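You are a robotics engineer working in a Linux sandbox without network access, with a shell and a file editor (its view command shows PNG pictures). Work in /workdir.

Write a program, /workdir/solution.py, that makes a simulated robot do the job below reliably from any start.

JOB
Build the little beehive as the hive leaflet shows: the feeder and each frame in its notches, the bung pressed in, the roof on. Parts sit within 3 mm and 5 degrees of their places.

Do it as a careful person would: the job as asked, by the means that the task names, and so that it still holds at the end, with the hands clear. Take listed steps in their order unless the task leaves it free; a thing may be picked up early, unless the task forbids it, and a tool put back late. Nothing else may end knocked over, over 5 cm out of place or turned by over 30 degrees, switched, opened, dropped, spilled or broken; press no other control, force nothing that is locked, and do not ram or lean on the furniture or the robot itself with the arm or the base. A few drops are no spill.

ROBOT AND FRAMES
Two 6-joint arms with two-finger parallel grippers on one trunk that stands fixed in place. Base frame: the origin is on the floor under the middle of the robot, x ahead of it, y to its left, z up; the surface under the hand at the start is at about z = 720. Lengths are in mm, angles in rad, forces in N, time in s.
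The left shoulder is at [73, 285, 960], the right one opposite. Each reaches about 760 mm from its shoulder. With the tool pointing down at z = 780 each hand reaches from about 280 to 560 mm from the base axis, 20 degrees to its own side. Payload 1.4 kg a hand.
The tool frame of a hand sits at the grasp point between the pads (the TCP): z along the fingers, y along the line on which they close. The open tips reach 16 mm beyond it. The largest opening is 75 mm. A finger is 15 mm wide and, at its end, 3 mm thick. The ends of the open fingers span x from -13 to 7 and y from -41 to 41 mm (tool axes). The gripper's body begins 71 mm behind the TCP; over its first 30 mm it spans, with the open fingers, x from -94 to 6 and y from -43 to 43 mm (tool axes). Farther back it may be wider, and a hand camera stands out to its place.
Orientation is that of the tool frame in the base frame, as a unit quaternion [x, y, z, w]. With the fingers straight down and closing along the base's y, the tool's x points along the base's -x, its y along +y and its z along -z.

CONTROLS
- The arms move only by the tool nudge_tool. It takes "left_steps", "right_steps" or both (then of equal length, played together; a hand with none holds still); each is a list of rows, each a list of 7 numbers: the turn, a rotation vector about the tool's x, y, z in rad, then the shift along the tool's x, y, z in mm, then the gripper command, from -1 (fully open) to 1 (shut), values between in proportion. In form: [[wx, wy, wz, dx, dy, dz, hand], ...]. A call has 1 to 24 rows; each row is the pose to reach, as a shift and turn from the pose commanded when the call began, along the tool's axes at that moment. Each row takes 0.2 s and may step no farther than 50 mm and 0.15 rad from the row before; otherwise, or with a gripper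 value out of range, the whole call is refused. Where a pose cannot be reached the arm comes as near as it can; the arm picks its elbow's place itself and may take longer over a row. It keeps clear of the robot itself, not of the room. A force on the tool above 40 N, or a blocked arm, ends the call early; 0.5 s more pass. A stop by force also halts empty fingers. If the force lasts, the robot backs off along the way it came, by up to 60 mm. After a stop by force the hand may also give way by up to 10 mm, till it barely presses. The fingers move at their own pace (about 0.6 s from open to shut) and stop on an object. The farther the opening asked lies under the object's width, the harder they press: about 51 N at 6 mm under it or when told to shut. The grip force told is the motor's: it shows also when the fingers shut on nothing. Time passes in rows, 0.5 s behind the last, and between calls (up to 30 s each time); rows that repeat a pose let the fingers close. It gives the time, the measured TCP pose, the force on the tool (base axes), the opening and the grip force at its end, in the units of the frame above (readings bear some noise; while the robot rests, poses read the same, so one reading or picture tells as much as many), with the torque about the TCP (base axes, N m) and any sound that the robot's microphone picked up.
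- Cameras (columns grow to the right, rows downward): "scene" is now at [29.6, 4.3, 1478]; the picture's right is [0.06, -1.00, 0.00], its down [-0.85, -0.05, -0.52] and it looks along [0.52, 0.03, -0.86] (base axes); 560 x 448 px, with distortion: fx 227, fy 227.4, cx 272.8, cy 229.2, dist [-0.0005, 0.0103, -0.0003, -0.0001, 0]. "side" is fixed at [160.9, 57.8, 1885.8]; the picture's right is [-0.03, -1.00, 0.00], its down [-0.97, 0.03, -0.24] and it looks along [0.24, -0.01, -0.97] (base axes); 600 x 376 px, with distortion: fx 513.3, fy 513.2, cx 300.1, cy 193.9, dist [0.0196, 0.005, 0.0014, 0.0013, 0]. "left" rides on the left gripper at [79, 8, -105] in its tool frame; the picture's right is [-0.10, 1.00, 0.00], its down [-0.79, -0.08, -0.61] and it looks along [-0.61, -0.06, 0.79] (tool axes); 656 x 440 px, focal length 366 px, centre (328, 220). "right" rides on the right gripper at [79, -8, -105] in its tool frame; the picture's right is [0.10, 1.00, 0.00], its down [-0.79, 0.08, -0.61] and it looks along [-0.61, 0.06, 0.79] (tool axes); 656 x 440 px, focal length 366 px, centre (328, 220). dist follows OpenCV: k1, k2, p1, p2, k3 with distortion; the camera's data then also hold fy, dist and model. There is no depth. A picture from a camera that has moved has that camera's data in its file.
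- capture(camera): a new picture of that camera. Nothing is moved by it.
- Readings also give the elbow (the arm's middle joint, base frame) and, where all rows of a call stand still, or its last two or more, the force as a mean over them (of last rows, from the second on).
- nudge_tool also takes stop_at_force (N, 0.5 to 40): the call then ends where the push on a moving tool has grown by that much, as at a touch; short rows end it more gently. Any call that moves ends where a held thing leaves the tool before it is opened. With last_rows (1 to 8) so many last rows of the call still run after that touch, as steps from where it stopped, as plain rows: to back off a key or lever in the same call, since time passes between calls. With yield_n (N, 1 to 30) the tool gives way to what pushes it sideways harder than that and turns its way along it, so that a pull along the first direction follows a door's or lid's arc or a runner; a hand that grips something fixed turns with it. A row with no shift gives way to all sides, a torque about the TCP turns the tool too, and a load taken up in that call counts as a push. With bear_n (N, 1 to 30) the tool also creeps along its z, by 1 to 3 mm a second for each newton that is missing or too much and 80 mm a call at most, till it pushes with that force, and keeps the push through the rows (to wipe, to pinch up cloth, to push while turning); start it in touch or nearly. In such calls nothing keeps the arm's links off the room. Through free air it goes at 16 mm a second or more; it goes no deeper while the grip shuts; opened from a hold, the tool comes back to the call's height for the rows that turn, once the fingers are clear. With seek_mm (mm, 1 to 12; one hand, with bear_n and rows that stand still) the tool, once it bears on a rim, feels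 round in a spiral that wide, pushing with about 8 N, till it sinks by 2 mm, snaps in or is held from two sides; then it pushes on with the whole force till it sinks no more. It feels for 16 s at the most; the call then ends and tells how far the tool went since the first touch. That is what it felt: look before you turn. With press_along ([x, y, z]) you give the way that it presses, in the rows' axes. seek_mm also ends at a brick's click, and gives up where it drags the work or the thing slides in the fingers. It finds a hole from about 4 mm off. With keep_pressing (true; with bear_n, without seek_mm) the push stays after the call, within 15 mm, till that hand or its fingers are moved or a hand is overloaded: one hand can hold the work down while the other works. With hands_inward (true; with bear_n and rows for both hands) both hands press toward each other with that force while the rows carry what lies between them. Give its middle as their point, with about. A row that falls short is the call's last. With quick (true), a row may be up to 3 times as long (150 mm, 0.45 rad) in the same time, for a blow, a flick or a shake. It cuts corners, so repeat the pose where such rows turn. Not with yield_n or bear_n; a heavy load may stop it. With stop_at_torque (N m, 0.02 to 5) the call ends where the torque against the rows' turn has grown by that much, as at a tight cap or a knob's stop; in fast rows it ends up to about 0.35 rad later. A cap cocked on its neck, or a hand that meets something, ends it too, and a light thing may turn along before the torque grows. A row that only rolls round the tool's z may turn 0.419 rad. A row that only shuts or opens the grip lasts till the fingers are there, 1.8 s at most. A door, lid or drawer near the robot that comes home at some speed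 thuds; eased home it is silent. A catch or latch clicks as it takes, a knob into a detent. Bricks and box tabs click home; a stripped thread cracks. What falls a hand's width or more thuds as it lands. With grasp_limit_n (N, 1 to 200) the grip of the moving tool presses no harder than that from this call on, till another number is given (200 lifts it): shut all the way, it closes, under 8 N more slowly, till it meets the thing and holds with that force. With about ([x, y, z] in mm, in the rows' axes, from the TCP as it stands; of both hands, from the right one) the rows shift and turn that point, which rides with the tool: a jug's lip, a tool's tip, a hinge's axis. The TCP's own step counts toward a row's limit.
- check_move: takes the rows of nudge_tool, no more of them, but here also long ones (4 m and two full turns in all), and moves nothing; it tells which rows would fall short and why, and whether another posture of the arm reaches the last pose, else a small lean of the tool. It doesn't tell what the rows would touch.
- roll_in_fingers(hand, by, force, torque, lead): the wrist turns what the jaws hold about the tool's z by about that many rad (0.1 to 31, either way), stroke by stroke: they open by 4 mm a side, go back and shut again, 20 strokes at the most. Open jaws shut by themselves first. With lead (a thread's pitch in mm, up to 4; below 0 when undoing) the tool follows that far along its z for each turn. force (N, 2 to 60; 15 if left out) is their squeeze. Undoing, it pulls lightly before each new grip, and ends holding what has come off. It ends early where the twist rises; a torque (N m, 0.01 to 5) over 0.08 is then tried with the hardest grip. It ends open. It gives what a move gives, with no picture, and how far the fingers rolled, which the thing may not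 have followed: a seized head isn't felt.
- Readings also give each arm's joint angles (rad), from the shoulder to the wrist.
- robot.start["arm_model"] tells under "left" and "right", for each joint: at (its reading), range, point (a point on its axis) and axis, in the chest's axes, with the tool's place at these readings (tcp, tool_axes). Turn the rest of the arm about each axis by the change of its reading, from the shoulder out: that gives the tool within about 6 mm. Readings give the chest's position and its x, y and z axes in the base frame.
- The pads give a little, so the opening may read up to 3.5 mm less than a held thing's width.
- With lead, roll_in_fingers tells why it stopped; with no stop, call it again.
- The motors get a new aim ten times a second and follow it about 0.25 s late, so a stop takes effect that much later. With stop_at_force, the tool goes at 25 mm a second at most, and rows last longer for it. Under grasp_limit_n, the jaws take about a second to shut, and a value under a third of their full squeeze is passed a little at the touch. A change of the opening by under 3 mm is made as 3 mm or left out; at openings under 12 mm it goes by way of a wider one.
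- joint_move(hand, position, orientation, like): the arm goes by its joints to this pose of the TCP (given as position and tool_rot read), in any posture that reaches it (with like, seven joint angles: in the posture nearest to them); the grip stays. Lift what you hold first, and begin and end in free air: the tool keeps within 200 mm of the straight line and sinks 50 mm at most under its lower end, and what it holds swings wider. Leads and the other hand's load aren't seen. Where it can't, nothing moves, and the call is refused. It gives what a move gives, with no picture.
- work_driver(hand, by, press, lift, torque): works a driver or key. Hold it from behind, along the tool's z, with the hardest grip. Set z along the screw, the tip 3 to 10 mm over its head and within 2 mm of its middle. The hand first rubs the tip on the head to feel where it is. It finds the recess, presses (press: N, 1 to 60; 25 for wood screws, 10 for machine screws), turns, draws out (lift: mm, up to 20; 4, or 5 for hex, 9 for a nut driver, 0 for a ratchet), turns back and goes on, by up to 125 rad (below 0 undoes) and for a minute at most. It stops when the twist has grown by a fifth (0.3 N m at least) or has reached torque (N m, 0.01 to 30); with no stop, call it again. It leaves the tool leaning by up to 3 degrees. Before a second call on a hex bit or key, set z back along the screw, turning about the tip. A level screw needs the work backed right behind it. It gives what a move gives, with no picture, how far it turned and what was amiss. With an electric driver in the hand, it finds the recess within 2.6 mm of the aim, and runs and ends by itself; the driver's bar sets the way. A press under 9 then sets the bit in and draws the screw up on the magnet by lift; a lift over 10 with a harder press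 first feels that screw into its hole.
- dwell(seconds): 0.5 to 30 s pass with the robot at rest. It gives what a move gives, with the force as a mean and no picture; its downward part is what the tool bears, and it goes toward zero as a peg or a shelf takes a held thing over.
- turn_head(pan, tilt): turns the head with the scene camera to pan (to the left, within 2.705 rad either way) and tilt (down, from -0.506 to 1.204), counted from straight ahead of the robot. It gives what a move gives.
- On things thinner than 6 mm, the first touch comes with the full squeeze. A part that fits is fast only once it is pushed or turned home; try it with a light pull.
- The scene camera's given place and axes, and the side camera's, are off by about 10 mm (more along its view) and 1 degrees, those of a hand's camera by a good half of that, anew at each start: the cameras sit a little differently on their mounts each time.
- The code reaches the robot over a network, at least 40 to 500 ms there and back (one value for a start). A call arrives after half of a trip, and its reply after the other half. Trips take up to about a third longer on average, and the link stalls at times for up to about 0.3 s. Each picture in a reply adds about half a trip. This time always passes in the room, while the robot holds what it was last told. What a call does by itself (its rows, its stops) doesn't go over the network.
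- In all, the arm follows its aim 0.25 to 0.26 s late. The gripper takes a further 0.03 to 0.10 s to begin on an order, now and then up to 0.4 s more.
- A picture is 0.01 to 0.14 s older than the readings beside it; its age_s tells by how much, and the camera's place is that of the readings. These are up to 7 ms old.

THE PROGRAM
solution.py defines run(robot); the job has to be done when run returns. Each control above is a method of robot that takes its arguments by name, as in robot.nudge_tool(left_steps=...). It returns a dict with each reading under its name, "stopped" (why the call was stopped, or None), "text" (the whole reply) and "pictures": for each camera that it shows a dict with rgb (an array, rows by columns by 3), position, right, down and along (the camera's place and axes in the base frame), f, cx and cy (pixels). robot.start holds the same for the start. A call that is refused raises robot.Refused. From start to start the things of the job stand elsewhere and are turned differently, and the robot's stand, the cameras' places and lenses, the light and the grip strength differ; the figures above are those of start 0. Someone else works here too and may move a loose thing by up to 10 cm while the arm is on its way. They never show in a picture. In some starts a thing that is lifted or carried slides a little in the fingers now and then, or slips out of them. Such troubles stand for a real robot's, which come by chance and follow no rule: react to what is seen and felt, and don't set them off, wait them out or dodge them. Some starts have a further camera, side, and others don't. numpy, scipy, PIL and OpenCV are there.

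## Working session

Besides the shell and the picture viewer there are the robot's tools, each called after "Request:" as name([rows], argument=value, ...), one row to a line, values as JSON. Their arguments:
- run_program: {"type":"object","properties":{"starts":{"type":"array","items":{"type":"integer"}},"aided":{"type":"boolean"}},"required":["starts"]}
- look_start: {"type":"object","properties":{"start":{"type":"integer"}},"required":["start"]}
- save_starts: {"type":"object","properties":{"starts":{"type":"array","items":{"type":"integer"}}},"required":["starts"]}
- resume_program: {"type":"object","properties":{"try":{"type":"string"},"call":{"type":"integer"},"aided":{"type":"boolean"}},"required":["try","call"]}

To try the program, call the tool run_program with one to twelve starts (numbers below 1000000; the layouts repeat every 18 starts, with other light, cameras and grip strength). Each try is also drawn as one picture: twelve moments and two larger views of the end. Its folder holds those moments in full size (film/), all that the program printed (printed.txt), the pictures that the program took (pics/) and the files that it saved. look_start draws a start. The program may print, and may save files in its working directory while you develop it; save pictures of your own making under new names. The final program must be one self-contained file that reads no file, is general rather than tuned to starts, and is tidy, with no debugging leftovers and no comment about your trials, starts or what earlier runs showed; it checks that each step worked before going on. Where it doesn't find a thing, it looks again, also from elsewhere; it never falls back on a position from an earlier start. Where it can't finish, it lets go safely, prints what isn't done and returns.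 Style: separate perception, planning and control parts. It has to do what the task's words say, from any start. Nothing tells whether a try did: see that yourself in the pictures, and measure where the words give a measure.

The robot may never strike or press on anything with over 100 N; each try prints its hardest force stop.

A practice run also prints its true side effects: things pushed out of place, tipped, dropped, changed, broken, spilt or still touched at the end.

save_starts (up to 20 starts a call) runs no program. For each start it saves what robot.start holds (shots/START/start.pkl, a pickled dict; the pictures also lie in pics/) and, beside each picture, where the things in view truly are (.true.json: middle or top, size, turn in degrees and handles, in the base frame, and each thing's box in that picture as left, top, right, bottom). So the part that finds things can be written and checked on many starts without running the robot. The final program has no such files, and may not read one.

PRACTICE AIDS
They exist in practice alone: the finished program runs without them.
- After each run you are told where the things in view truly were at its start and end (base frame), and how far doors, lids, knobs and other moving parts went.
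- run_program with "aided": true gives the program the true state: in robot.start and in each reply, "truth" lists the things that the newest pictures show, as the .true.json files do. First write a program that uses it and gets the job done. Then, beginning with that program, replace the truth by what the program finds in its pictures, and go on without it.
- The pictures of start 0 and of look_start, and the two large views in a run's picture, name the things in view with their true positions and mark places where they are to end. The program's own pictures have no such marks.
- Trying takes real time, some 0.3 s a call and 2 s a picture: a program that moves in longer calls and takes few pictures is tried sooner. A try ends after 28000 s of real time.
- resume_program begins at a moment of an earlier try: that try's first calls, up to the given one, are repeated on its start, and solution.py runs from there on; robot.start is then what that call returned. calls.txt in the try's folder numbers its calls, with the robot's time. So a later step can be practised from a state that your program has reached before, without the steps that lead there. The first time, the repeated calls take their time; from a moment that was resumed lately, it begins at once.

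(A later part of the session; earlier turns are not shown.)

```bash
cd /workdir; cat src/h_moves.py src/i_views.py
```

```text
# ======================================================================================
# Planning II: which hand takes a part how, and where it changes its grip on the way
# ======================================================================================

APPROACH, POKE_HEIGHT = 55.0, 35.0
YAWS = [turn("z", yaw) for yaw in range(0, 360, 30)]


def offset_of(name, A, B):
    """How far the corners of a part lie apart in two poses, at most."""
    part = part_of(name)
    corners = apply(A, part.body.corners)
    return min(np.linalg.norm(corners - apply(B @ T, part.body.corners), axis=1).max() for T in part.alike)


def misfit(world, name):
    """How far a part's middle lies beside its place, and how far its corners lie above it."""
    seat, part = SEATS[name], part_of(name)
    T = inverse(world.pose(seat.base) @ seat.place) @ world.pose(name)
    T = min((T @ alike for alike in part.alike), key=lambda T: abs(yaw_of(T)))
    return (np.linalg.norm((apply(T, part.body.middle) - part.body.middle)[:2]),
            (apply(T, part.body.corners) - part.body.corners)[:, 2].max())


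def is_seated(world, name, slack=0.0):
    return (misfit(world, name) < SEATS[name].limits + slack).all()


def free_height(part, T, bodies):
    """How far a part must rise from T to be clear of the things round it."""
    heights = np.arange(20.0, 140.0, 5.0)
    gaps = distances(apply(T, part.skin) + heights[:, None, None] * UP, bodies, 12.0).min(1)
    return heights[np.argmax(gaps >= min(gaps.max(), 12.0) - 0.5)]


def handover_poses(part):
    """Poses of a part in free air, where both hands can reach it."""
    faces = [turn("x", a) for a in (0, 90, 180, 270)] + [turn("y", a) for a in (90, 270)]
    return [shift(400, 0, 1030) @ turn("z", yaw) @ turn("x", tilt) @ face @ pose(-part.body.middle)
            for yaw in range(0, 360, 30) for tilt in (0, 30, -30) for face in faces]


def free_places(world, name, rests):
    """Poses in which a part, lying in one of the given ways, has room on the table or on the left board."""
    part, bodies, floor = part_of(name), obstacles(world, world.pile(name)), world.pose("floor")
    spots = [shift(x, y, BOARD - TABLE) for x in (-130, -70, 0) for y in (320, 390)]
    if part.body.radius < 100:
        spots += [shift(x, y) for x in (-170, -110, 0) for y in (-500, -430, -170, -80, 80, 170)]
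    poses = [floor @ spot @ yaw @ rest for spot in spots for yaw in YAWS for rest in rests]
    return [T for T in poses if distances(apply(shift(z=16) @ T, part.skin), bodies, 15.0).min() > 14]


def resting_poses(world, name):
    """Where a part can be set down upright, to be taken anew."""
    if name == "crown":
        return [world.pose("box") @ shift(z=BOX_HEIGHT) @ yaw for yaw in YAWS]
    return [] if name == "slide" else free_places(world, name, part_of(name).rests[:1])


@functools.lru_cache(maxsize=None)
def pair_cost(giving, taking):
    """Cost of one hand joining the other on a part; infinite where they would touch."""
    balls = arm_balls(round(taking.opening))
    balls = balls[balls[:, 0] == 6]
    bodies = [gripper_body(round(giving.opening)), gripper_body(round(giving.width))]
    bodies += [body for link, body in LINK_BODIES if link == 6]
    poses = [inverse(giving.T @ shift(z=-a)) @ taking.T @ shift(z=-b) for a, b in ((0, 0), (0, 20), (0, 50), (20, 0), (50, 0))]
    gaps = distances(apply(np.array(poses), balls[:, 1:4]), [(body, pose()) for body in bodies], balls[:, 4] + 20)
    least = (gaps - balls[:, 4]).min()
    return np.inf if least < 6 else (20 - least) / 14


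class Stop:
    """A pose of a part on its way, where a hand takes it or lets it go, and the pose near it that is clear of all."""

    def __init__(self, T, clear=None, in_air=False):
        self.T, self.clear, self.in_air = T, T if in_air else clear, in_air


Leg = collections.namedtuple("Leg", "hand grasp start end")


class Itinerary:
    """Finds the cheapest way to bring a part to one of several goals; the first grasp may come askew.

    Costs are first reckoned from reach alone. Clearance is only checked for the way that looks
    best, over and over, until that way proves free."""

    def __init__(self, world, name, goals, askew=0, shunned=(), caution=1.0):
        self.world, self.name, self.part, self.askew = world, name, part_of(name), askew
        self.holder = world.holder[name] if world.holder[name] in SIDE else None
        self.grasps = list(self.part.grasps)
        self.least_margin, self.least_gap = (0.0, 0.0) if self.holder else (0.06 * caution, 1.2 * caution)
        if self.holder:
            width = world.width[self.holder]
            near = min(self.grasps, key=lambda g: abs(g.width - width) + gap(g.T, inverse(world.value[name]))[0])
            self.grasps.append(Grasp(inverse(world.value[name]), near.width, near.opening, 0.0))
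        self.bodies = obstacles(world, world.pile(name))
        self.stops, self.costs, self.checked = [], {hand: [] for hand in SIDE}, set()
        self.add([Stop(world.pose(name) @ turn("z", askew)), *goals])
        self.goals = np.arange(1, len(self.stops))
        self.pairs = np.zeros((len(self.grasps),) * 2)
        for hand, failed in shunned:
            apart = np.array([gap(failed.T, grasp.T) for grasp in self.grasps])
            self.costs[hand] += 1.5 * np.exp(-((apart / 20) ** 2).sum(1))

    def add(self, stops):
        tools = np.array([stop.T for stop in stops])[:, None] @ np.array([grasp.T for grasp in self.grasps])
        for hand in SIDE:
            space = Space(self.world, hand, ())
            q, margin = space.solve(tools)
            margin = np.minimum(margin, space.solve(tools @ shift(z=-APPROACH))[1])
            cost = 4 * np.maximum(0.3 - margin, 0) + 0.1 * q[..., 4] ** 2 + 0.03 * q[..., 5] ** 2
            cost = np.where(margin > self.least_margin, cost + 0.5 * np.array([g.cost for g in self.grasps]), np.inf)
            self.costs[hand] = np.vstack([*self.costs[hand], *cost])
        self.stops += stops

    def check(self, s, hand, g):
        """Works out the true cost of a grasp at a stop, and of the next cheapest ones there too."""
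        stop, costs = self.stops[s], self.costs[hand][s]
        if stop.clear is None:
            stop.clear = shift(z=free_height(self.part, stop.T, self.bodies)) @ stop.T
        askew = 0 if s else self.askew
        around = Space(self.world, hand, self.bodies)
        itself = Space(self.world, hand, [(self.part.body, stop.T @ turn("z", -askew))] * (self.name != "bung"))
        for k in [g, *[k for k in np.argsort(costs) if (s, hand, k) not in self.checked and k != g][:5]]:
            self.checked.add((s, hand, k))
            if np.isfinite(costs[k]):
                grasp = self.grasps[k].turned(askew)
                T = stop.T @ grasp.T
                coming = itself.solve(np.array([T @ shift(z=-d) for d in (0, 10, 22, 36, APPROACH)]))[0]
                rising, margin = around.solve(np.array([blend(stop.T, stop.clear, t) for t in (0.3, 0.6, 1)]) @ grasp.T)
                own = itself.clearance(coming, grasp.opening, 4.0).min()
                other = min(around.clearance(coming, grasp.opening, 7.0).min(), around.clearance(rising, grasp.width, 7.0).min())
                free = min(own, other) > self.least_gap and margin.min() > self.least_margin
                costs[k] += 0.2 * (4 - own) + 0.04 * (7 - other) ** 2 + 2 * max(0.2 - margin.min(), 0) if free else np.inf

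    def arms_meet(self, s, giver, g, taker, k):
        stop, width = self.stops[s], self.grasps[k].opening
        space = Space(self.world, giver, ())
        links = link_poses(space.base, space.solve(stop.T @ self.grasps[g].T)[0])
        space = Space(self.world, taker, [(body, links[link]) for link, body in LINK_BODIES])
        tools = np.array([stop.T @ self.grasps[k].T @ shift(z=-d) for d in (0, APPROACH)])
        return space.clearance(space.solve(tools)[0], width).min() < 12

    def cheapest(self, changes):
        """The best way with so many changes of grip, as legs: (hand, grasp, stop it is brought to)."""
        in_air = np.array([stop.in_air for stop in self.stops])
        usable = np.arange(len(self.stops)) > self.goals[-1]
        ways = {hand: [(self.costs[hand][s, g], [(hand, g, s)])
                       for g, s in enumerate(self.goals[self.costs[hand][self.goals].argmin(0)])] for hand in SIDE}
        for _ in range(changes):
            longer = {hand: [(np.inf, [])] * len(self.grasps) for hand in SIDE}
            for giver, taker in itertools.product(SIDE, SIDE):
                taking = self.costs[taker] + [cost for cost, _ in ways[taker]]
                stops = np.flatnonzero(usable & (~in_air | (giver != taker)) & np.isfinite(taking.min(1) + self.costs[giver].min(1)))
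                grips = np.flatnonzero(np.isfinite(taking[stops]).any(0))
                if len(stops):
                    total = (self.costs[giver][stops, :, None] + taking[np.ix_(stops, grips)][:, None]
                             + np.where(in_air[stops, None, None], self.pairs[:, grips], 0.5))
                    for g, options in enumerate(total.transpose(1, 0, 2)):
                        s, k = np.unravel_index(options.argmin(), options.shape)
                        if options[s, k] < longer[giver][g][0]:
                            longer[giver][g] = (options[s, k], [(giver, g, stops[s])] + ways[taker][grips[k]][1])
            ways = longer
        if self.holder:
            return ways[self.holder][-1]
        return min(((cost + self.costs[hand][0, g], legs) for hand in SIDE for g, (cost, legs) in enumerate(ways[hand])),
                   key=lambda way: way[0])

    def proves_free(self, legs):
        starts = [None if self.holder else 0] + [s for _, _, s in legs]
        for (giver, g, s), (taker, k, _) in zip(legs, legs[1:]):
            if self.stops[s].in_air and ("pairs", g) not in self.checked:
                self.checked.add(("pairs", g))
                self.pairs[g] = [pair_cost(self.grasps[g], other) for other in self.grasps]
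                return False
        unchecked = [(s, hand, g) for (hand, g, end), start in zip(legs, starts) for s in (start, end)
                     if s is not None and (s, hand, g) not in self.checked]
        for entry in unchecked:
            if entry not in self.checked:
                self.check(*entry)
        for (giver, g, s), (taker, k, _) in zip(legs, legs[1:]):
            if not unchecked and self.stops[s].in_air and self.arms_meet(s, giver, g, taker, k):
                self.costs[taker][s, k] = np.inf
                return False
        return not unchecked

    def plan(self, most_changes=2):
        for changes in range(most_changes + 1):
            if changes == 1:
                self.add([Stop(T) for T in resting_poses(self.world, self.name)]
                         + [Stop(T, in_air=True) for T in handover_poses(self.part)])
            for _ in range(400):
                cost, legs = self.cheapest(changes)
                if not np.isfinite(cost):
                    break
                if self.proves_free(legs):
                    self.cost = cost
                    return [Leg(hand, self.grasps[g].turned(0 if k else self.askew), self.stops[start], self.stops[s])
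                            for k, ((hand, g, s), start) in enumerate(zip(legs, [0] + [s for _, _, s in legs]))]
        return None


def plan_legs(world, name, shunned=()):
    """The legs of a part's way to its seat; None where there is no way."""
    seat = SEATS[name]
    place = world.pose(seat.base) @ seat.place
    goals = [Stop(place @ T, place @ seat.hover @ T) for T in part_of(name).alike]
    turnable = name in ("crown", "roof") and world.holder[name] not in SIDE
    for caution, askew in itertools.product((1.0, 0.4), (0, 15, -15, 30, -30, 42, -42) if turnable else (0,)):
        legs = Itinerary(world, name, goals, askew, shunned, caution).plan()
        if legs:
            return legs
    return None


def plan_put_away(world, name):
    """The leg by which a held part is laid down on a free place: as it can rest, or else as it is held."""
    held = pose(rotation=world.pose(name)[:3, :3])
    for rests in (part_of(name).rests, [shift(z=-apply(held, part_of(name).body.corners)[:, 2].min()) @ held]):
        goals = [Stop(T) for T in free_places(world, name, rests)]
        legs = goals and Itinerary(world, name, goals).plan(0)
        if legs:
            return legs[0]
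    return None


# Poses of shut fingers whose tips touch the origin from above.
POKES = np.array([grasp.T for yaw in range(0, 180, 15)
                  for grasp in pinches((0, 0, 0), turn("z", yaw)[:3, 1], -UP, 0, range(0, 51, 10))])


def top_of(world, name):
    """The point of a part's top that lies over its middle; None for a hollow part."""
    body, T = part_of(name).body, world.pose(name)
    line = apply(T, body.middle) + np.arange(body.radius, -body.radius, -0.2)[:, None] * UP
    inside = np.min([solid.depth(apply(inverse(T), line)) for solid in body.solids], 0) < 0
    return line[inside.argmax()] if inside.any() else None


def plan_poke(world, name, shifts=np.zeros((1, 3))):
    """The hand and the pose about a part's top in which shut fingers press on it with the least strain, and stay
    free while they draw it through these shifts; None if there is none."""
    top, options = top_of(world, name), []
    spaces = {hand: Space(world, hand, obstacles(world, world.pile(name))) for hand in SIDE}
    way = np.array([pose(top + offset) for offset in (*shifts, *(shifts[[0, -1]] + POKE_HEIGHT * UP))])
    for hand, poke in itertools.product(SIDE, POKES):
        q, margin = spaces[hand].solve(way @ poke)
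        if margin.min() > 0.06:
            lag = np.abs(sag(q[0], 1.0))
            options.append((lag.max() + 0.4 * lag[3:].sum() + 0.2 * max(0.3 - margin.min(), 0), hand, poke, q))
    for _, hand, poke, q in sorted(options, key=lambda option: option[0]):
        if spaces[hand].clearance(q, 0, 5.0).min() > 3:
            return hand, poke
    return None


def best_grasp_gap(world, name, T):
    """The widest gap that any grasp leaves to the things round a part that lies at T."""
    best, bodies = -np.inf, obstacles(world, world.pile(name))
    for hand, opening in itertools.product(SIDE, {grasp.opening for grasp in part_of(name).grasps}):
        space = Space(world, hand, bodies)
        q, margin = space.solve(np.array([T @ g.T for g in part_of(name).grasps if g.opening == opening]))
        if (margin > 0.15).any():
            best = max(best, space.clearance(q[margin > 0.15], opening, 8.0).max())
    return best


def plan_drag(world, name, step=12.0):
    """The hand, its pose and the shifts by which a low part that no grasp reaches is drawn into the open."""
    part, T = part_of(name), world.pose(name)
    skin = apply(T, part.skin)
    if top_of(world, name) is None or np.ptp(skin[:, 2]) > 70:
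        return None
    shifts = np.array([(x, y, 0) for x in step * np.arange(-15, 16) for y in step * np.arange(-15, 16)])
    bodies, start = [(TRUNK, pose())] + scenery(world, world.pile(name)), len(shifts) // 2
    gaps = distances(skin + 4 * UP + shifts[:, None], bodies, 15.0).min(1)
    lengths = np.linalg.norm(shifts[:, None] - shifts, axis=2)
    lengths *= (lengths < 1.5 * step) * (gaps > min(gaps[start], 3) - 1) * (1 + (15 - gaps) / 5)
    costs, before = dijkstra(lengths, indices=start, return_predecessors=True)
    for goal in np.argsort(costs)[:np.isfinite(costs).sum()]:
        if not (shifts[goal] / step % 2).any() and goal != start and best_grasp_gap(world, name, pose(shifts[goal]) @ T) > 0:
            path = [goal]
            while path[0] != start:
                path.insert(0, before[path[0]])
            poke = plan_poke(world, name, shifts[path])
            if poke:
                return (*poke, shifts[path])
    return None
# ======================================================================================
# Planning III: where to look from
# ======================================================================================

FIELD, FIELD_CELL = np.array([0.84, 0.54]), 0.04


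@functools.lru_cache(maxsize=None)
def free_field(hand):
    """Map of the directions in which a hand's camera sees past its open fingers."""
    slopes = np.dstack(np.meshgrid(*[np.arange(-half, half, FIELD_CELL) for half in FIELD], indexing="ij"))
    rays = np.dstack([slopes + FIELD_CELL / 2, np.ones(slopes.shape[:2])])
    mount = CAMERA_MOUNT[hand]
    hidden = gripper_body(round(OPEN_WIDTH)).hides(apply(mount, 400 * rays.reshape(-1, 3)), mount[:3, 3], grow=3.0)
    return np.pad(~hidden.reshape(slopes.shape[:2]), 1)


def in_field(hand, cameras, points):
    """Which points lie in the free part of the picture, for one camera pose or many."""
    seen, field = apply(inverse(cameras), points), free_field(hand)
    cells = np.clip((seen[..., :2] / np.maximum(seen[..., 2:], 1) + FIELD) / FIELD_CELL + 1, 0, np.subtract(field.shape, 1))
    return field[cells[..., 0].astype(int), cells[..., 1].astype(int)]


def unblocked(world, hand, eye, points, subjects=()):
    """Which points neither the other arm nor any thing but the subjects hides from the eye."""
    hidden = np.zeros(len(points), bool)
    for body, T in scenery(world, subjects) + arm_bodies(world, OTHER[hand]):
        hidden |= body.hides(apply(inverse(T), points), apply(inverse(T), eye), start=2.5)
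    return ~hidden


class Wish:
    """What a picture is to show: points with weights, seen from about so far and along about this direction,
    though not along the earlier ones. The subjects are the parts that the points lie on; the arm is to avoid
    some bodies beside those that are there now."""

    def __init__(self, points, distance, direction, subjects=(), earlier=(), weights=None, avoid=()):
        self.points, self.distance, self.direction = points, distance, unit(np.array(direction, float))
        self.subjects, self.earlier, self.avoid = subjects, earlier, list(avoid)
        self.weights = np.full(len(points), 1 / len(points)) if weights is None else weights / weights.sum()
        self.middle = self.weights @ points

    @classmethod
    def of(cls, world, name, distance, direction, earlier=()):
        skin = part_of(name).skin
        return cls(apply(world.pose(name), skin[::1 + len(skin) // 60]), distance, direction, [name], earlier)


def viewpoint(world, hand, wish):
    """The posture whose picture suits the wish best; None if there is none."""
    space, mount = Space.now(world, hand), world.value[hand, "mount"]
    space.bodies += wish.avoid
    angles = np.array(list(itertools.product(range(-135, 136, 15), range(20, -71, -10), (0, -25, 25, -50, 50))))
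    turns = np.tile(np.eye(4), (len(angles), 1, 1))
    turns[:, :3, :3] = Rotation.from_euler("ZYX", angles, degrees=True).as_matrix()
    aims = list(itertools.product((1.0, 1.25, 1.55), (-0.3, -0.12)))
    tools = np.concatenate([pose(wish.middle) @ turns @ DOWN @ pose(-apply(mount, unit([0, slope, 1]) * wish.distance * k))
                            for k, slope in aims])
    farther = np.repeat([k for k, _ in aims], len(turns))
    q, margin = space.solve(tools)
    cameras, farther, q, margin = (a[margin > 0.08] for a in (tools @ mount, farther, q, margin))
    rays = unit(wish.middle - cameras[:, :3, 3])
    framed = in_field(hand, cameras, wish.points)
    cost = (4 * (1 - rays @ wish.direction) + 1.5 * (farther - 1) + 2 * np.maximum(0.3 - margin, 0)
            + 0.15 * q[:, 4] ** 2 + 0.1 * q[:, 5] ** 2 + 0.0003 * travel(q, world.posture(hand))
            + 5 * (~framed @ wish.weights))
    for other in wish.earlier:
        cost += 1.5 * np.exp((rays @ other - 1) / 0.06)
    order, best = np.argsort(cost)[:1200], (np.inf, None)
    for batch in np.array_split(order, 1 + len(order) // 40):
        if not len(batch) or cost[batch[0]] > best[0] - 0.3:
            break
        for k in batch[space.clearance(q[batch], world.width[hand]) > 26][:4]:
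            hidden = framed[k] & ~unblocked(world, hand, cameras[k, :3, 3], wish.points, wish.subjects)
            best = min(best, (cost[k] + 4 * (hidden @ wish.weights), q[k]), key=lambda option: option[0])
    return best[1]
```

```bash
cd /workdir; cat src/j_arms.py src/k_eyes.py
```

```text
# ======================================================================================
# Control I: moving the arms and the fingers
# ======================================================================================

MOST_ROWS = 24
EMPTY = 4.0  # fingers that shut to less than this hold nothing


class Mishap(Exception):
    """Something did not go as planned; the step is taken up anew from what is then seen."""


class Astray(Mishap):
    """The hive is not where it was believed to be."""


class Adrift(Mishap):
    """It is not known how a held part lies in the fingers."""


def grip_command(width):
    return float(np.clip(1 - 2 * width / OPEN_WIDTH, -1, 1))


class Arms:
    """Sends the arms to true poses. The commands lead the soft joints by what load and friction take away."""

    def __init__(self, robot, world):
        self.robot, self.world = robot, world
        self.grip, self.snapped = {hand: -1.0 for hand in SIDE}, False
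        self._take(robot.start)
        self.aim = {hand: self._aim_at(hand, world.reading[hand]) for hand in SIDE}

    def _take(self, reply):
        self.reply = reply
        self.snapped |= any(sound in reply["text"].partition("heard:")[2] for sound in ("snap", "click"))
        for hand in SIDE:
            told = pose(reply[f"{hand}_position"], Rotation.from_quat(reply[f"{hand}_tool_rot"]).as_matrix())
            self.world.told[hand] = told
            self.world.read(hand, told)
            self.world.width[hand] = float(reply[f"{hand}_width"])

    def _aim_at(self, hand, reading):
        """The pose to command so that the joints come to read so."""
        command = np.clip(reading - sag(reading, *self.world.load[hand]), JOINT_LOW, JOINT_HIGH)
        return link_poses(shoulder(hand), command)[-1]

    def _nudge(self, hand, aims):
        """One call through these aims; gives why it stopped early, or None."""
        twists = [to_twist(inverse(self.aim[hand]) @ aim) for aim in aims]
        rows = [[*map(float, v[3:]), *map(float, v[:3]), self.grip[hand]] for v in twists]
        try:
            self._take(self.robot.nudge_tool(**{f"{hand}_steps": rows}))
        except self.robot.Refused as refusal:
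            raise Mishap(f"a move of the {hand} arm was refused: {refusal}")
        self.aim[hand] = aims[-1]
        return self.reply["stopped"]

    def _play(self, hand, aims, step):
        """Passes through finely spaced aims, `step` mm a row."""
        while len(aims):
            rows, last, k = [], self.aim[hand], 0
            while k < len(aims) and len(rows) < MOST_ROWS:
                ahead = [max(mm / step, degrees / min(7.5, 0.22 * step)) for mm, degrees in
                         (gap(last, aim) for aim in aims[k:k + 40])]
                if ahead[0] > 1:
                    last = blend(last, aims[k], 0.95 / ahead[0])
                else:
                    k += next((n for n, size in enumerate(ahead) if size > 1), len(ahead))
                    last = aims[k - 1]
                rows.append(last)
            aims = aims[k:]
            stopped = self._nudge(hand, rows)
            if stopped:
                return stopped
        return None

    def _follow(self, hand, postures, step, touching=False):
        """Passes through true postures. In free air, where the arm comes to rest also corrects its next commands."""
        readings = [self.world.reading[hand]] + [self.world.reading_for(hand, q) for q in postures]
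        drag = np.clip(readings[-1] - readings[-3:][0], -FRICTION, FRICTION)
        stopped = self._play(hand, [self._aim_at(hand, reading + drag) for reading in readings[1:]], step)
        if stopped:
            self.world.bear(hand, max(self.world.load[hand][0], 0.0))
        if stopped or not touching:
            felt = self._aim_at(hand, self.world.reading[hand] + drag)
            self.aim[hand] = blend(self.aim[hand], felt, 0.5 if gap(self.aim[hand], felt)[0] < 5 else 1.0)
        if stopped:
            raise Mishap(f"the {hand} arm was {stopped}")

    def go(self, hand, posture, opening=None):
        """Goes to a posture by a free route; the fingers may change their opening on the way."""
        space = Space.now(self.world, hand)
        route = space.route(self.world.posture(hand), posture, max(self.world.width[hand], opening or 0))
        if route is None:
            raise Mishap(f"no free route for the {hand} arm")
        for number, (a, b) in enumerate(zip(route, route[1:]), 2):
            if opening and number == len(route):
                self.grip[hand] = grip_command(opening)
            self._follow(hand, space.sweep(a, b, 8.0)[1:], 30.0 if space.load else 42.0)
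            if gap(self.world.pose(hand), space.tool(b))[0] > 25:
                raise Mishap(f"the {hand} arm fell short on its route")

    def line(self, hand, tool, step=20.0, touching=False, weight=None):
        """Goes straight to a tool pose. With a weight (kg), the hand first takes so much of its part's weight;
        less than none presses the part down."""
        start = self.world.pose(hand)
        if weight is not None:
            self.world.bear(hand, weight)
        shares = np.linspace(0, 1, 2 + int(max(gap(start, tool)) / 5))[weight is None:]
        postures = joint_angles(self.world.value[hand, "base"], np.array([blend(start, tool, share) for share in shares]))
        self._follow(hand, postures, step, touching)

    def glide(self, hand, tools):
        """Passes slowly through tool poses, in touch with something."""
        self._follow(hand, joint_angles(self.world.value[hand, "base"], np.array(tools)), 8.0, touching=True)

    def bear(self, hand, weight):
        self.line(hand, self.world.pose(hand), step=12.0, touching=True, weight=weight)

    def push(self, hand, weight):
        """Presses down with so much weight (kg) for a moment, unless the robot ends the push before."""
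        world, posture, load = self.world, self.world.posture(hand), self.world.load[hand]

        def aim(share):
            world.bear(hand, -share * weight)
            return self._aim_at(hand, world.reading_for(hand, posture))

        mm, degrees = gap(self.aim[hand], aim(1.0))
        rising = [aim(share) for share in np.linspace(0, 1, 2 + int(max(mm / 40, degrees / 7)))[1:]]
        world.load[hand] = load
        if self._nudge(hand, [*rising, rising[-1], *rising[::-1], self.aim[hand]]):
            self.aim[hand] = world.told[hand]

    def stray(self, hand, tool, back, points):
        """How far points that ride with the tool lie from their places at a tool pose: across `back`, and along it."""
        error = apply(self.world.pose(hand), points) - apply(tool, points)
        along = error @ back
        return np.linalg.norm(error - np.outer(along, back), axis=1).max(), along.mean()

    def line_up(self, hand, tool, back, points, tolerance, tries=4):
        """Goes to a tool pose in free air, over and over till the points lie in line with their places."""
        for _ in range(tries):
            across, along = self.stray(hand, tool, back, points)
            if across < tolerance and abs(along) < 2.5:
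                break
            self.line(hand, tool)

    def park(self, hand, others=()):
        posture = parking(self.world, hand, others)
        if travel(self.world.posture(hand), posture) > 40:
            self.go(hand, posture)

    def make_way(self, hand, tools):
        """Parks an arm if it is in the way of these poses of the other hand."""
        space = Space(self.world, OTHER[hand], arm_bodies(self.world, hand))
        others = space.solve(tools)[0]
        if space.clearance(others, OPEN_WIDTH, 60.0).min() < 55:
            self.park(hand, others)

    def fingers(self, hand, width):
        """Sets the opening; 0 shuts the fingers on what lies between them."""
        self.grip[hand] = grip_command(width)
        self._nudge(hand, [self.aim[hand]] * 3)
        for _ in range(3):
            before = self.world.width[hand]
            if abs(before - width) < 2.0 or width == 0 and self.reply[f"{hand}_grasp_force"] > 25:
                break
            self._nudge(hand, [self.aim[hand]])
            if abs(self.world.width[hand] - before) < 0.4:
                break
# ======================================================================================
# Perception IV: pictures from the hand cameras, and what they tell of known parts
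# ======================================================================================

FAIR_FIT, GOOD_FIT, SURE_FIT = 0.55, 0.7, 0.78
LANDMARKS = ("floor", "box", "roof", "stock", "rack")


def arm_doubt(hand):
    """The doubt that what was learnt of an arm is wrong."""
    return [((hand, key), 0.3 * ARM_ERRORS[key]) for key in ("offset", "base")]


class Eyes:
    def __init__(self, robot, world):
        self.robot, self.world = robot, world
        self.told_shifts = {hand: [] for hand in SIDE}

    def shoot(self, hand):
        """Takes a picture. Its camera's told place gives a steadier reading of the arm than the last move did."""
        picture = Picture(self.robot.capture(camera=hand)["pictures"][hand])
        tool, shifts = picture.told_pose @ inverse(CAMERA_MOUNT[hand]), self.told_shifts[hand]
        shifts.append(to_twist(inverse(tool) @ self.world.told[hand]))
        self.world.read(hand, tool @ from_twist(np.median(shifts, 0)))
        picture.lens = self.world.value[hand, "lens"].copy()
        return picture

    def see_fingers(self, hand, picture):
        """Learns how the camera sits on its hand."""
        match = fit_body(picture, finger_outline(round(self.world.width[hand], 1)), *self.world.in_camera(hand, hand))
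        if match.score > 0.65:
            self.world.take_match(hand, hand, match, picture.lens)

    def see(self, hand, picture, name, need=FAIR_FIT, doubts=()):
        """Fits a part where it is believed to be; tells if it is there, or None where too little of it shows.

        While it fits poorly, ever greater doubts are tried; one that brings a clearly better fit is kept."""
        world, body = self.world, part_of(name).body
        screens = View(world, hand, picture).screens(name)
        best, needed = fit_body(picture, body, *world.in_camera(hand, name), screens), ()
        if best.count < 20:
            return None
        for doubt in doubts:
            if best.score < SURE_FIT:
                match = fit_body(picture, body, *world.in_camera(hand, name, doubt), screens)
                if match.count > 0.6 * best.count and match.score - 6 / match.count > max(best.score, need) + 0.04:
                    best, needed = match, doubt
        if best.score > need:
            for key, covariance in needed:
                world.doubt(key, covariance)
            world.take_match(hand, name, best, picture.lens)
        return bool(best.score > need)

    def see_held(self, hand, picture, name):
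        """Fits a held part, which may have slid between the pads or swung about them."""
        grip = inverse(self.world.value[name])
        little, *more = ([(name, doubt_about(grip, (mm, 0.2 * mm, mm), (0.15 * degrees, degrees, 0.15 * degrees)))]
                         for mm, degrees in ((1, 1.5), (4, 6), (10, 20)))
        self.world.doubt(*little[0])
        if self.world.holder[name] != hand:
            more.insert(1, more[0] + arm_doubt(hand))
        return self.see(hand, picture, name, 0.5, more)

    def see_base(self, hand, picture, name):
        """Fits a part of the hive; the crown lies loose on the box, and the floor on the table."""
        loose = name if name == "crown" else "floor"
        self.world.doubt(loose, spread((0.3, 0.3, 0), (0, 0, 0.1)))
        return self.see(hand, picture, name, FAIR_FIT, [[(loose, spread((4, 4, 0), (0, 0, 1.5)))] + arm_doubt(hand)])

    def see_landmark(self, hand, picture, but=()):
        """Pins the camera's pose down by the large resting part that shows best."""
        view, world = View(self.world, hand, picture), self.world
        sizes = {name: len(Outline(picture, part_of(name).body, view.back @ world.pose(name), view.screens(name)))
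                 for name in LANDMARKS if name in world.holder and name not in but and world.holder[name] not in SIDE}
        for name in sorted(sizes, key=sizes.get, reverse=True)[:2]:
            if sizes[name] > 80 and self.see(hand, picture, name, 0.62, [arm_doubt(hand)] * (sizes[name] > 200)):
                break

    def spot(self, hand, picture, name, zone, need, without=()):
        """Finds a large, level part in one picture, however little is known of the camera's pose."""
        world, known = self.world, name in self.world.holder
        rest = shift(z=world.pose(name)[2, 3] if known else TABLE if name == "floor" else BOARD)
        sightings = search([View(world, hand, picture, without)], name, [rest], *zone, fits=4)
        sightings = [s for s in sightings if not known or gap(s.T, world.pose(name))[1] < 45]
        if not sightings or sightings[0].rating < need:
            return False
        best = sightings[0]
        if not picture.inside(picture.project(apply(best.match.T, part_of(name).body.corners))).mean() > 0.8:
            return False
        if not known:
            level = shift(*best.T[:2, 3]) @ turn("z", yaw_of(best.T)) @ rest
            world.put(name, level, spread((60, 60, 0.3), (0.1, 0.1, 10)))
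        elif without:
            world.doubt(world.root(name), spread((60, 60, 0), (0, 0, 15)))
        world.take_match(hand, name, best.match, picture.lens)
        return True
```

```bash
cd /workdir; cat src/l_scout.py src/n_job.py
```

```text
# ======================================================================================
# Control II: taking the cameras round to find the parts
# ======================================================================================

# Corners of each hand's side of the table, from the middle of the hive's floor.
ZONES = {"left": ((-230, 190), (220, 520)), "right": ((-250, -610), (190, -70))}
HOMES = {"crown": "right", "feeder": "right", "slide": "right", "bung": "right", "box": "left", "roof": "left"}
# Heights on the parts at which another part may come to lie.
TOPS = {"floor": (DECK,), "box": (BOX_HEIGHT,), "rack": (RACK_LEDGE + 10,), "crown": (CROWN_THICKNESS, CROWN_HEIGHT), "roof": (46,)}


def middle_of(world, name):
    return apply(world.pose(name), part_of(name).body.middle)


def around(point, reach):
    return point[:2] - reach, point[:2] + reach


def grid(low, high, z, step=35.0):
    xs, ys = (np.linspace(low[k], high[k], 2 + int((high[k] - low[k]) / step)) for k in (0, 1))
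    return np.array([(x, y, z) for x in xs for y in ys])


def lying_poses(world, name, fallen_at=None):
    """The ways a part may lie: on the table or a board, and after a fall also on the things round that place."""
    levels = {BOARD} if name == "stock" else {TABLE, BOARD}
    for other in world.holder if fallen_at is not None else ():
        body, T = part_of(other).body, world.pose(other)
        if other != name and body.distance(apply(inverse(T), np.array([[*fallen_at[:2], T[2, 3]]])), 99.0)[0] < 80:
            levels |= {8 * round((T[2, 3] + z) / 8) for z in TOPS.get(other.split()[0], ())}
    return [shift(z=z) @ rest for rest in part_of(name).rests for z in sorted(levels)]


def stands_out(sightings, lead):
    """Whether the best sighting fits well, and better by so much than any other guess."""
    rivals = [s.weight for s in sightings if s.differs(sightings[0])]
    return bool(sightings) and sightings[0].rating > 0.58 and sightings[0].weight > max(rivals + [0]) + max(lead, 3)


class Scout:
    def __init__(self, world, arms, eyes):
        self.world, self.arms, self.eyes = world, arms, eyes
        self.last_seen, self.last_rest, self.fallen = {}, {}, {}

    def place_camera(self, hand, wish):
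        posture = viewpoint(self.world, hand, wish)
        if posture is None:
            raise Mishap(f"the {hand} camera has no place to look from")
        self.arms.go(hand, posture, None if self.world.held(hand) else OPEN_WIDTH)

    def view_of(self, hand, wish):
        self.place_camera(hand, wish)
        picture = self.eyes.shoot(hand)
        self.eyes.see_landmark(hand, picture, wish.subjects)
        return View(self.world, hand, picture)

    def zone(self, hand):
        return [self.world.pose("floor")[:2, 3] + corner for corner in ZONES[hand]]

    def anchor(self, hand):
        """Finds the hive's floor, and learns from it how the hand and its camera truly stand."""
        world, known = self.world, "floor" in self.world.holder
        for k, guess in enumerate(((480, 20), (590, 0), (390, 20), (480, -60), (590, 70), (500, 120), (500, -120))):
            middle = world.pose("floor")[:2, 3] - (20, 0) if known else np.array(guess)
            points = grid(middle - (130, 170), middle + (130, 170), TABLE + DECK)
            self.place_camera(hand, Wish(points, 400, (0.45 + 0.1 * k, -0.2 * SIDE[hand], -1), ["floor"]))
            picture = self.eyes.shoot(hand)
            self.eyes.see_fingers(hand, picture)
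            zone = around(middle, 90) if known else ((300, -200), (720, 200))
            if self.eyes.spot(hand, picture, "floor", zone, max(0.66 - 0.03 * k - 0.1 * known, 0.5)):
                return
        raise Mishap("the hive's floor is not to be seen")

    def find_hive(self, hand):
        """Finds the hive anew, by the uppermost of its large parts."""
        world, pile = self.world, self.world.pile("floor")
        top = [name for name in ("floor", "box", "crown") if name in pile][-1]
        middle = middle_of(world, top)
        for lean in (0.0, 0.4, -0.4):
            self.place_camera(hand, Wish(grid(*around(middle, 160), middle[2]), 420, (0.5, lean, -1), pile))
            picture = self.eyes.shoot(hand)
            self.eyes.see_landmark(hand, picture, pile)
            if self.eyes.spot(hand, picture, top, around(middle, 130), 0.58, pile):
                return
        raise Mishap("the hive is not to be seen")

    def open_table(self, zone):
        """Points just over the table, where a part could lie."""
        points = grid(*zone, BOARD + 8)
        return points[distances(points, scenery(self.world), 5.0) > 0]

    def next_view(self, hand, zone, views):
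        """A view of that stretch of the zone which the views so far have shown least."""
        points = self.open_table(zone)
        shown = np.reshape([view.shows(points) & (np.linalg.norm(points - view.eye, axis=1) < 600) for view in views],
                           (len(views), len(points)))
        weights = np.exp(-((points[:, None] - points) ** 2).sum(2) / (2 * 120.0 ** 2)) * 0.15 ** shown.sum(0)
        k = weights.sum(1).argmax()
        earlier = [unit(points[k] - view.eye) for view, showed in zip(views, shown[:, k]) if showed]
        slant = np.clip((points[k, 0] - 250) / 500, 0.1, 0.7)
        return self.view_of(hand, Wish(points, 370, (slant, 0, -1), (), earlier, np.sqrt(weights[k]) * weights[k] ** 0.3))

    def tour(self, hand, views, share):
        """Adds views of a hand's side of the table till they show so much of it."""
        zone, views = self.zone(hand), list(views)
        points = self.open_table(zone)
        while len(views) < 2 or len(views) < 5 and np.any([view.shows(points) for view in views], 0).mean() < share:
            views.append(self.next_view(hand, zone, views))
        return views

    def sight(self, name, views, zone, guesses=()):
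        rests = lying_poses(self.world, name, self.fallen.get(name))
        return self.believe(name, search(views, name, rests, *zone, guesses))

    def believe(self, name, sightings):
        """Believes the best of a part's sightings, if it is any good; gives them all."""
        self.world.forget(name)
        if sightings and sightings[0].rating > 0.5:
            best = sightings[0]
            doubt = best.covariance + doubt_about(part_of(name).body.middle, 2.5, 0.8)
            self.world.put(name, inverse(self.world.pose("floor")) @ best.T, doubt, on="floor")
        return sightings

    def settle(self, name, hand, views, zone, sightings):
        """Looks from ever new places till one sighting of a part stands out; tells if one does."""
        world, views, sights = self.world, list(views), []
        for _ in range(7):
            if stands_out(sightings, 15 - 4 * len(sights)):
                return True
            if name in world.holder and len(sights) < (4 if sightings[0].rating > 0.58 else 1):
                views.append(self.view_of(hand, Wish.of(world, name, 170 + part_of(name).body.radius, (1, 0, -1), sights)))
                sights.append(unit(middle_of(world, name) - views[-1].eye))
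            else:
                zone, sights = self.zone(hand), []
                views.append(self.next_view(hand, zone, views))
            sightings = self.sight(name, views[-7:], zone, [s.T for s in sightings[:3]])
        world.forget(name)
        return False

    def lose(self, name, fallen=False):
        self.last_seen[name] = middle_of(self.world, name)
        self.fallen[name] = self.last_seen[name] if fallen else None
        self.world.forget(name)

    def find(self, name):
        """Looks for a part round where it was last seen, then all over the table."""
        home = HOMES.get(name, "right")
        places = [(hand, self.zone(hand)) for hand in (home, OTHER[home])]
        if name in self.last_seen:
            point = self.last_seen[name]
            places.insert(0, ("left" if point[1] > 0 else "right", around(point, 140)))
        seat = SEATS[name]
        guesses = [self.last_rest[name]] if name in self.last_rest else []
        guesses += [self.world.pose(seat.base) @ seat.place] if self.fallen.get(name) is not None else []
        for hand, zone in places:
            self.arms.park(OTHER[hand])
            views = [self.next_view(hand, zone, [])]
            views.append(self.next_view(hand, zone, views))
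            if self.settle(name, hand, views, zone, self.sight(name, views, zone, guesses)):
                return
        raise Mishap(f"the {name} is not to be seen")

    def find_rack(self):
        """Finds the rack with its frames; gives the views of that side of the table."""
        world, zone = self.world, self.zone("right")
        middle = world.pose("floor")[:2, 3] + (-100, -300)
        points = np.vstack([grid(middle - (100, 160), middle + (100, 160), z, 50) for z in (BOARD, BOARD + 85)])
        for lean in (0.0, 0.4, -0.4):
            picture = self.view_of("right", Wish(points, 370, (0.6, lean, -0.8))).picture
            if self.eyes.spot("right", picture, "stock", zone, FAIR_FIT):
                break
        views = self.tour("right", [View(world, "right", picture)], 0.93)
        sightings = self.sight("stock", views, zone, [world.pose("stock")] if "stock" in world.holder else [])
        if not self.settle("stock", "right", views, zone, sightings):
            raise Mishap("the rack of frames is not to be seen")
        world.put("rack", pose(), spread(0.3, 0.05), on="stock")
        world.forget("stock")
        for name, y in zip(FRAMES, NOTCHES):
            world.put(name, shift(0, y, RACK_LEDGE), spread((1.5, 0.7, 0.3), 0.7), on="rack", holder="rack")
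        return views

    def survey(self):
        """Finds the floor, the rack and as many of the parts as show."""
        world = self.world
        for hand in SIDE:
            self.arms.park(hand)
        self.anchor("left")
        self.view_of("left", Wish(apply(world.pose("floor"), PARTS["floor"].body.corners), 300, (0.7, -0.3, -0.7)))
        views = {"left": self.tour("left", [], 0.8)}
        self.arms.park("left")
        self.anchor("right")
        views["right"] = self.find_rack()
        hung = {"feeder": [world.pose("rack") @ shift(0, NOTCHES[5], RACK_LEDGE)]}
        found = {name: self.sight(name, views[hand], self.zone(hand), hung.get(name, ())) for name, hand in HOMES.items()}
        world.surveyed = True
        for name, hand in HOMES.items():
            if not stands_out(found[name], 15):
                self.arms.park(OTHER[hand])
                self.settle(name, hand, views[hand], self.zone(hand), found[name])
        return True
# ======================================================================================
# The job
# ======================================================================================

MOST_MISHAPS, MOST_STEPS = 6, 24


class Builder:
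    def __init__(self, robot):
        self.world = World()
        self.arms, self.eyes = Arms(robot, self.world), Eyes(robot, self.world)
        self.scout = Scout(self.world, self.arms, self.eyes)
        self.handler = Handler(self.world, self.arms, self.eyes, self.scout)

    def advance(self, name):
        """Does the next thing that a part needs, from where it is now; tells if it is then fitted."""
        world, seat = self.world, SEATS[name]
        if seat.proud and self.arms.snapped:
            return True
        if name not in world.holder:
            self.scout.find(name)
        if world.holder[name] not in SIDE and is_seated(world, name, 2.0):
            world.hand_to(name, seat.base, spread(0.2, 0.1))
            if self.inspect(name) and (not seat.proud or self.handler.press_in(name)):
                return True
        legs = plan_legs(world, name, self.handler.failed_grasps[name])
        if legs:
            self.carry(name, legs)
        elif world.holder[name] in SIDE:
            raise Adrift(f"the {name} cannot be brought to its place as it is held")
        else:
            self.handler.drag(name)
        return False

    def carry(self, name, legs):
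        """Does the first thing on a part's way: takes it, passes it on, sets it down or puts it in its place."""
        world, handler = self.world, self.handler
        hand, grasp, start, end = legs[0]
        tools = np.array([start.T, end.T, end.clear]) @ grasp.T
        self.arms.make_way(OTHER[hand], np.vstack([tools, tools @ shift(z=-APPROACH)]))
        if world.holder[name] != hand:
            if handler.take(hand, name, grasp):
                handler.lift(hand, start.clear[:3, 3] - start.T[:3, 3])
        elif len(legs) == 1:
            handler.install(hand, grasp, end)
        elif end.in_air:
            handler.go_to(hand, end.T @ grasp.T)
            handler.check_load(hand)
            if handler.take(legs[1].hand, name, legs[1].grasp):
                handler.check_load(legs[1].hand)
        else:
            handler.set_down(hand, grasp, end)

    def inspect(self, name):
        """Tells if a part is seen to sit in its place; in doubt, it is looked at from further places."""
        world, middle = self.world, middle_of(self.world, name)

        def look(hand):
            picture = self.eyes.shoot(hand)
            self.eyes.see_base(hand, picture, SEATS[name].base)
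            return self.eyes.see(hand, picture, name, doubts=[[(name, doubt_about(part_of(name).body.middle, 4, 4))]])

        away = {hand: np.linalg.norm(world.pose(hand)[:3, 3] - middle) for hand in SIDE}
        seen, hand = [look(hand) for hand in SIDE if away[hand] < 300], min(SIDE, key=away.get)
        for lean in (0.5, -0.5):
            if not any(seen) or not is_seated(world, name, -0.5):
                direction = (1, lean, -0.6 if name in ("box", "slide", "crown", "roof") else -2)
                self.scout.place_camera(hand, Wish.of(world, name, 170 + part_of(name).body.radius, direction))
                seen.append(look(hand))
        if not any(seen):
            self.scout.lose(name, fallen=True)
            raise Mishap(f"the {name} is not seen in its place")
        return is_seated(world, name)

    def put_away(self, hand):
        """Lays the held part down gently."""
        leg = plan_put_away(self.world, self.world.held(hand))
        if leg is None:
            raise Mishap(f"there is no room to lay the {self.world.held(hand)} down")
        self.arms.park(OTHER[hand])
        self.handler.set_down(hand, leg.grasp, leg.end)

    def recover(self, mishap):
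        """Brings the beliefs in line with what went wrong, and the arms into free air."""
        world = self.world
        for hand in SIDE:
            world.strain(hand, False)
            if world.held(hand):
                self.arms.fingers(hand, 0)
                if world.width[hand] < EMPTY:
                    self.scout.lose(world.held(hand), fallen=True)
            self.handler.get_clear(hand)
        free, busy = sorted(SIDE, key=lambda hand: bool(world.held(hand)))
        self.arms.park(free)
        if isinstance(mishap, Astray) or not world.held(busy):
            self.arms.park(busy)
        if isinstance(mishap, Astray):
            self.scout.find_hive(free)
        elif isinstance(mishap, Adrift) and world.held(busy):
            name = world.held(busy)
            self.put_away(busy)
            self.scout.lose(name)

    def keep_at(self, step):
        """Repeats a step till it tells that it is done, and recovers from its mishaps; tells if it got done."""
        mishaps, pending = 0, None
        for _ in range(MOST_STEPS):
            try:
                if pending:
                    self.recover(pending)
                pending = None
                if step():
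                    return True
            except Mishap as mishap:
                print(f"Trouble: {mishap}.")
                mishaps, pending = mishaps + 1, mishap
                if mishaps == MOST_MISHAPS:
                    break
        return False

    def fit(self, name):
        """Does one step of the leaflet; tells if it got done. A part that was pressed on may have shifted."""
        self.arms.snapped, seat = False, SEATS[name]
        return self.keep_at(lambda: self.advance(name)) and (not seat.proud or self.fit(seat.base))

    def build(self):
        """Goes through the leaflet; gives the parts that were not fitted."""
        left = list(SEATS)
        if self.keep_at(self.scout.survey):
            while left and self.fit(left[0]):
                left.pop(0)
        return left

    def withdraw(self):
        """Lays down whatever is still held, and takes the hands clear."""
        for hand in SIDE:
            if self.world.held(hand):
                self.put_away(hand)
        for hand in SIDE:
            self.arms.park(hand)
        return True


def run(robot):
    builder = Builder(robot)
    left = builder.build()
    if not builder.keep_at(builder.withdraw):
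        print("The hands could not be taken clear.")
    print("Not fitted: " + ", ".join(left) + "." if left else "The hive is built.")
```

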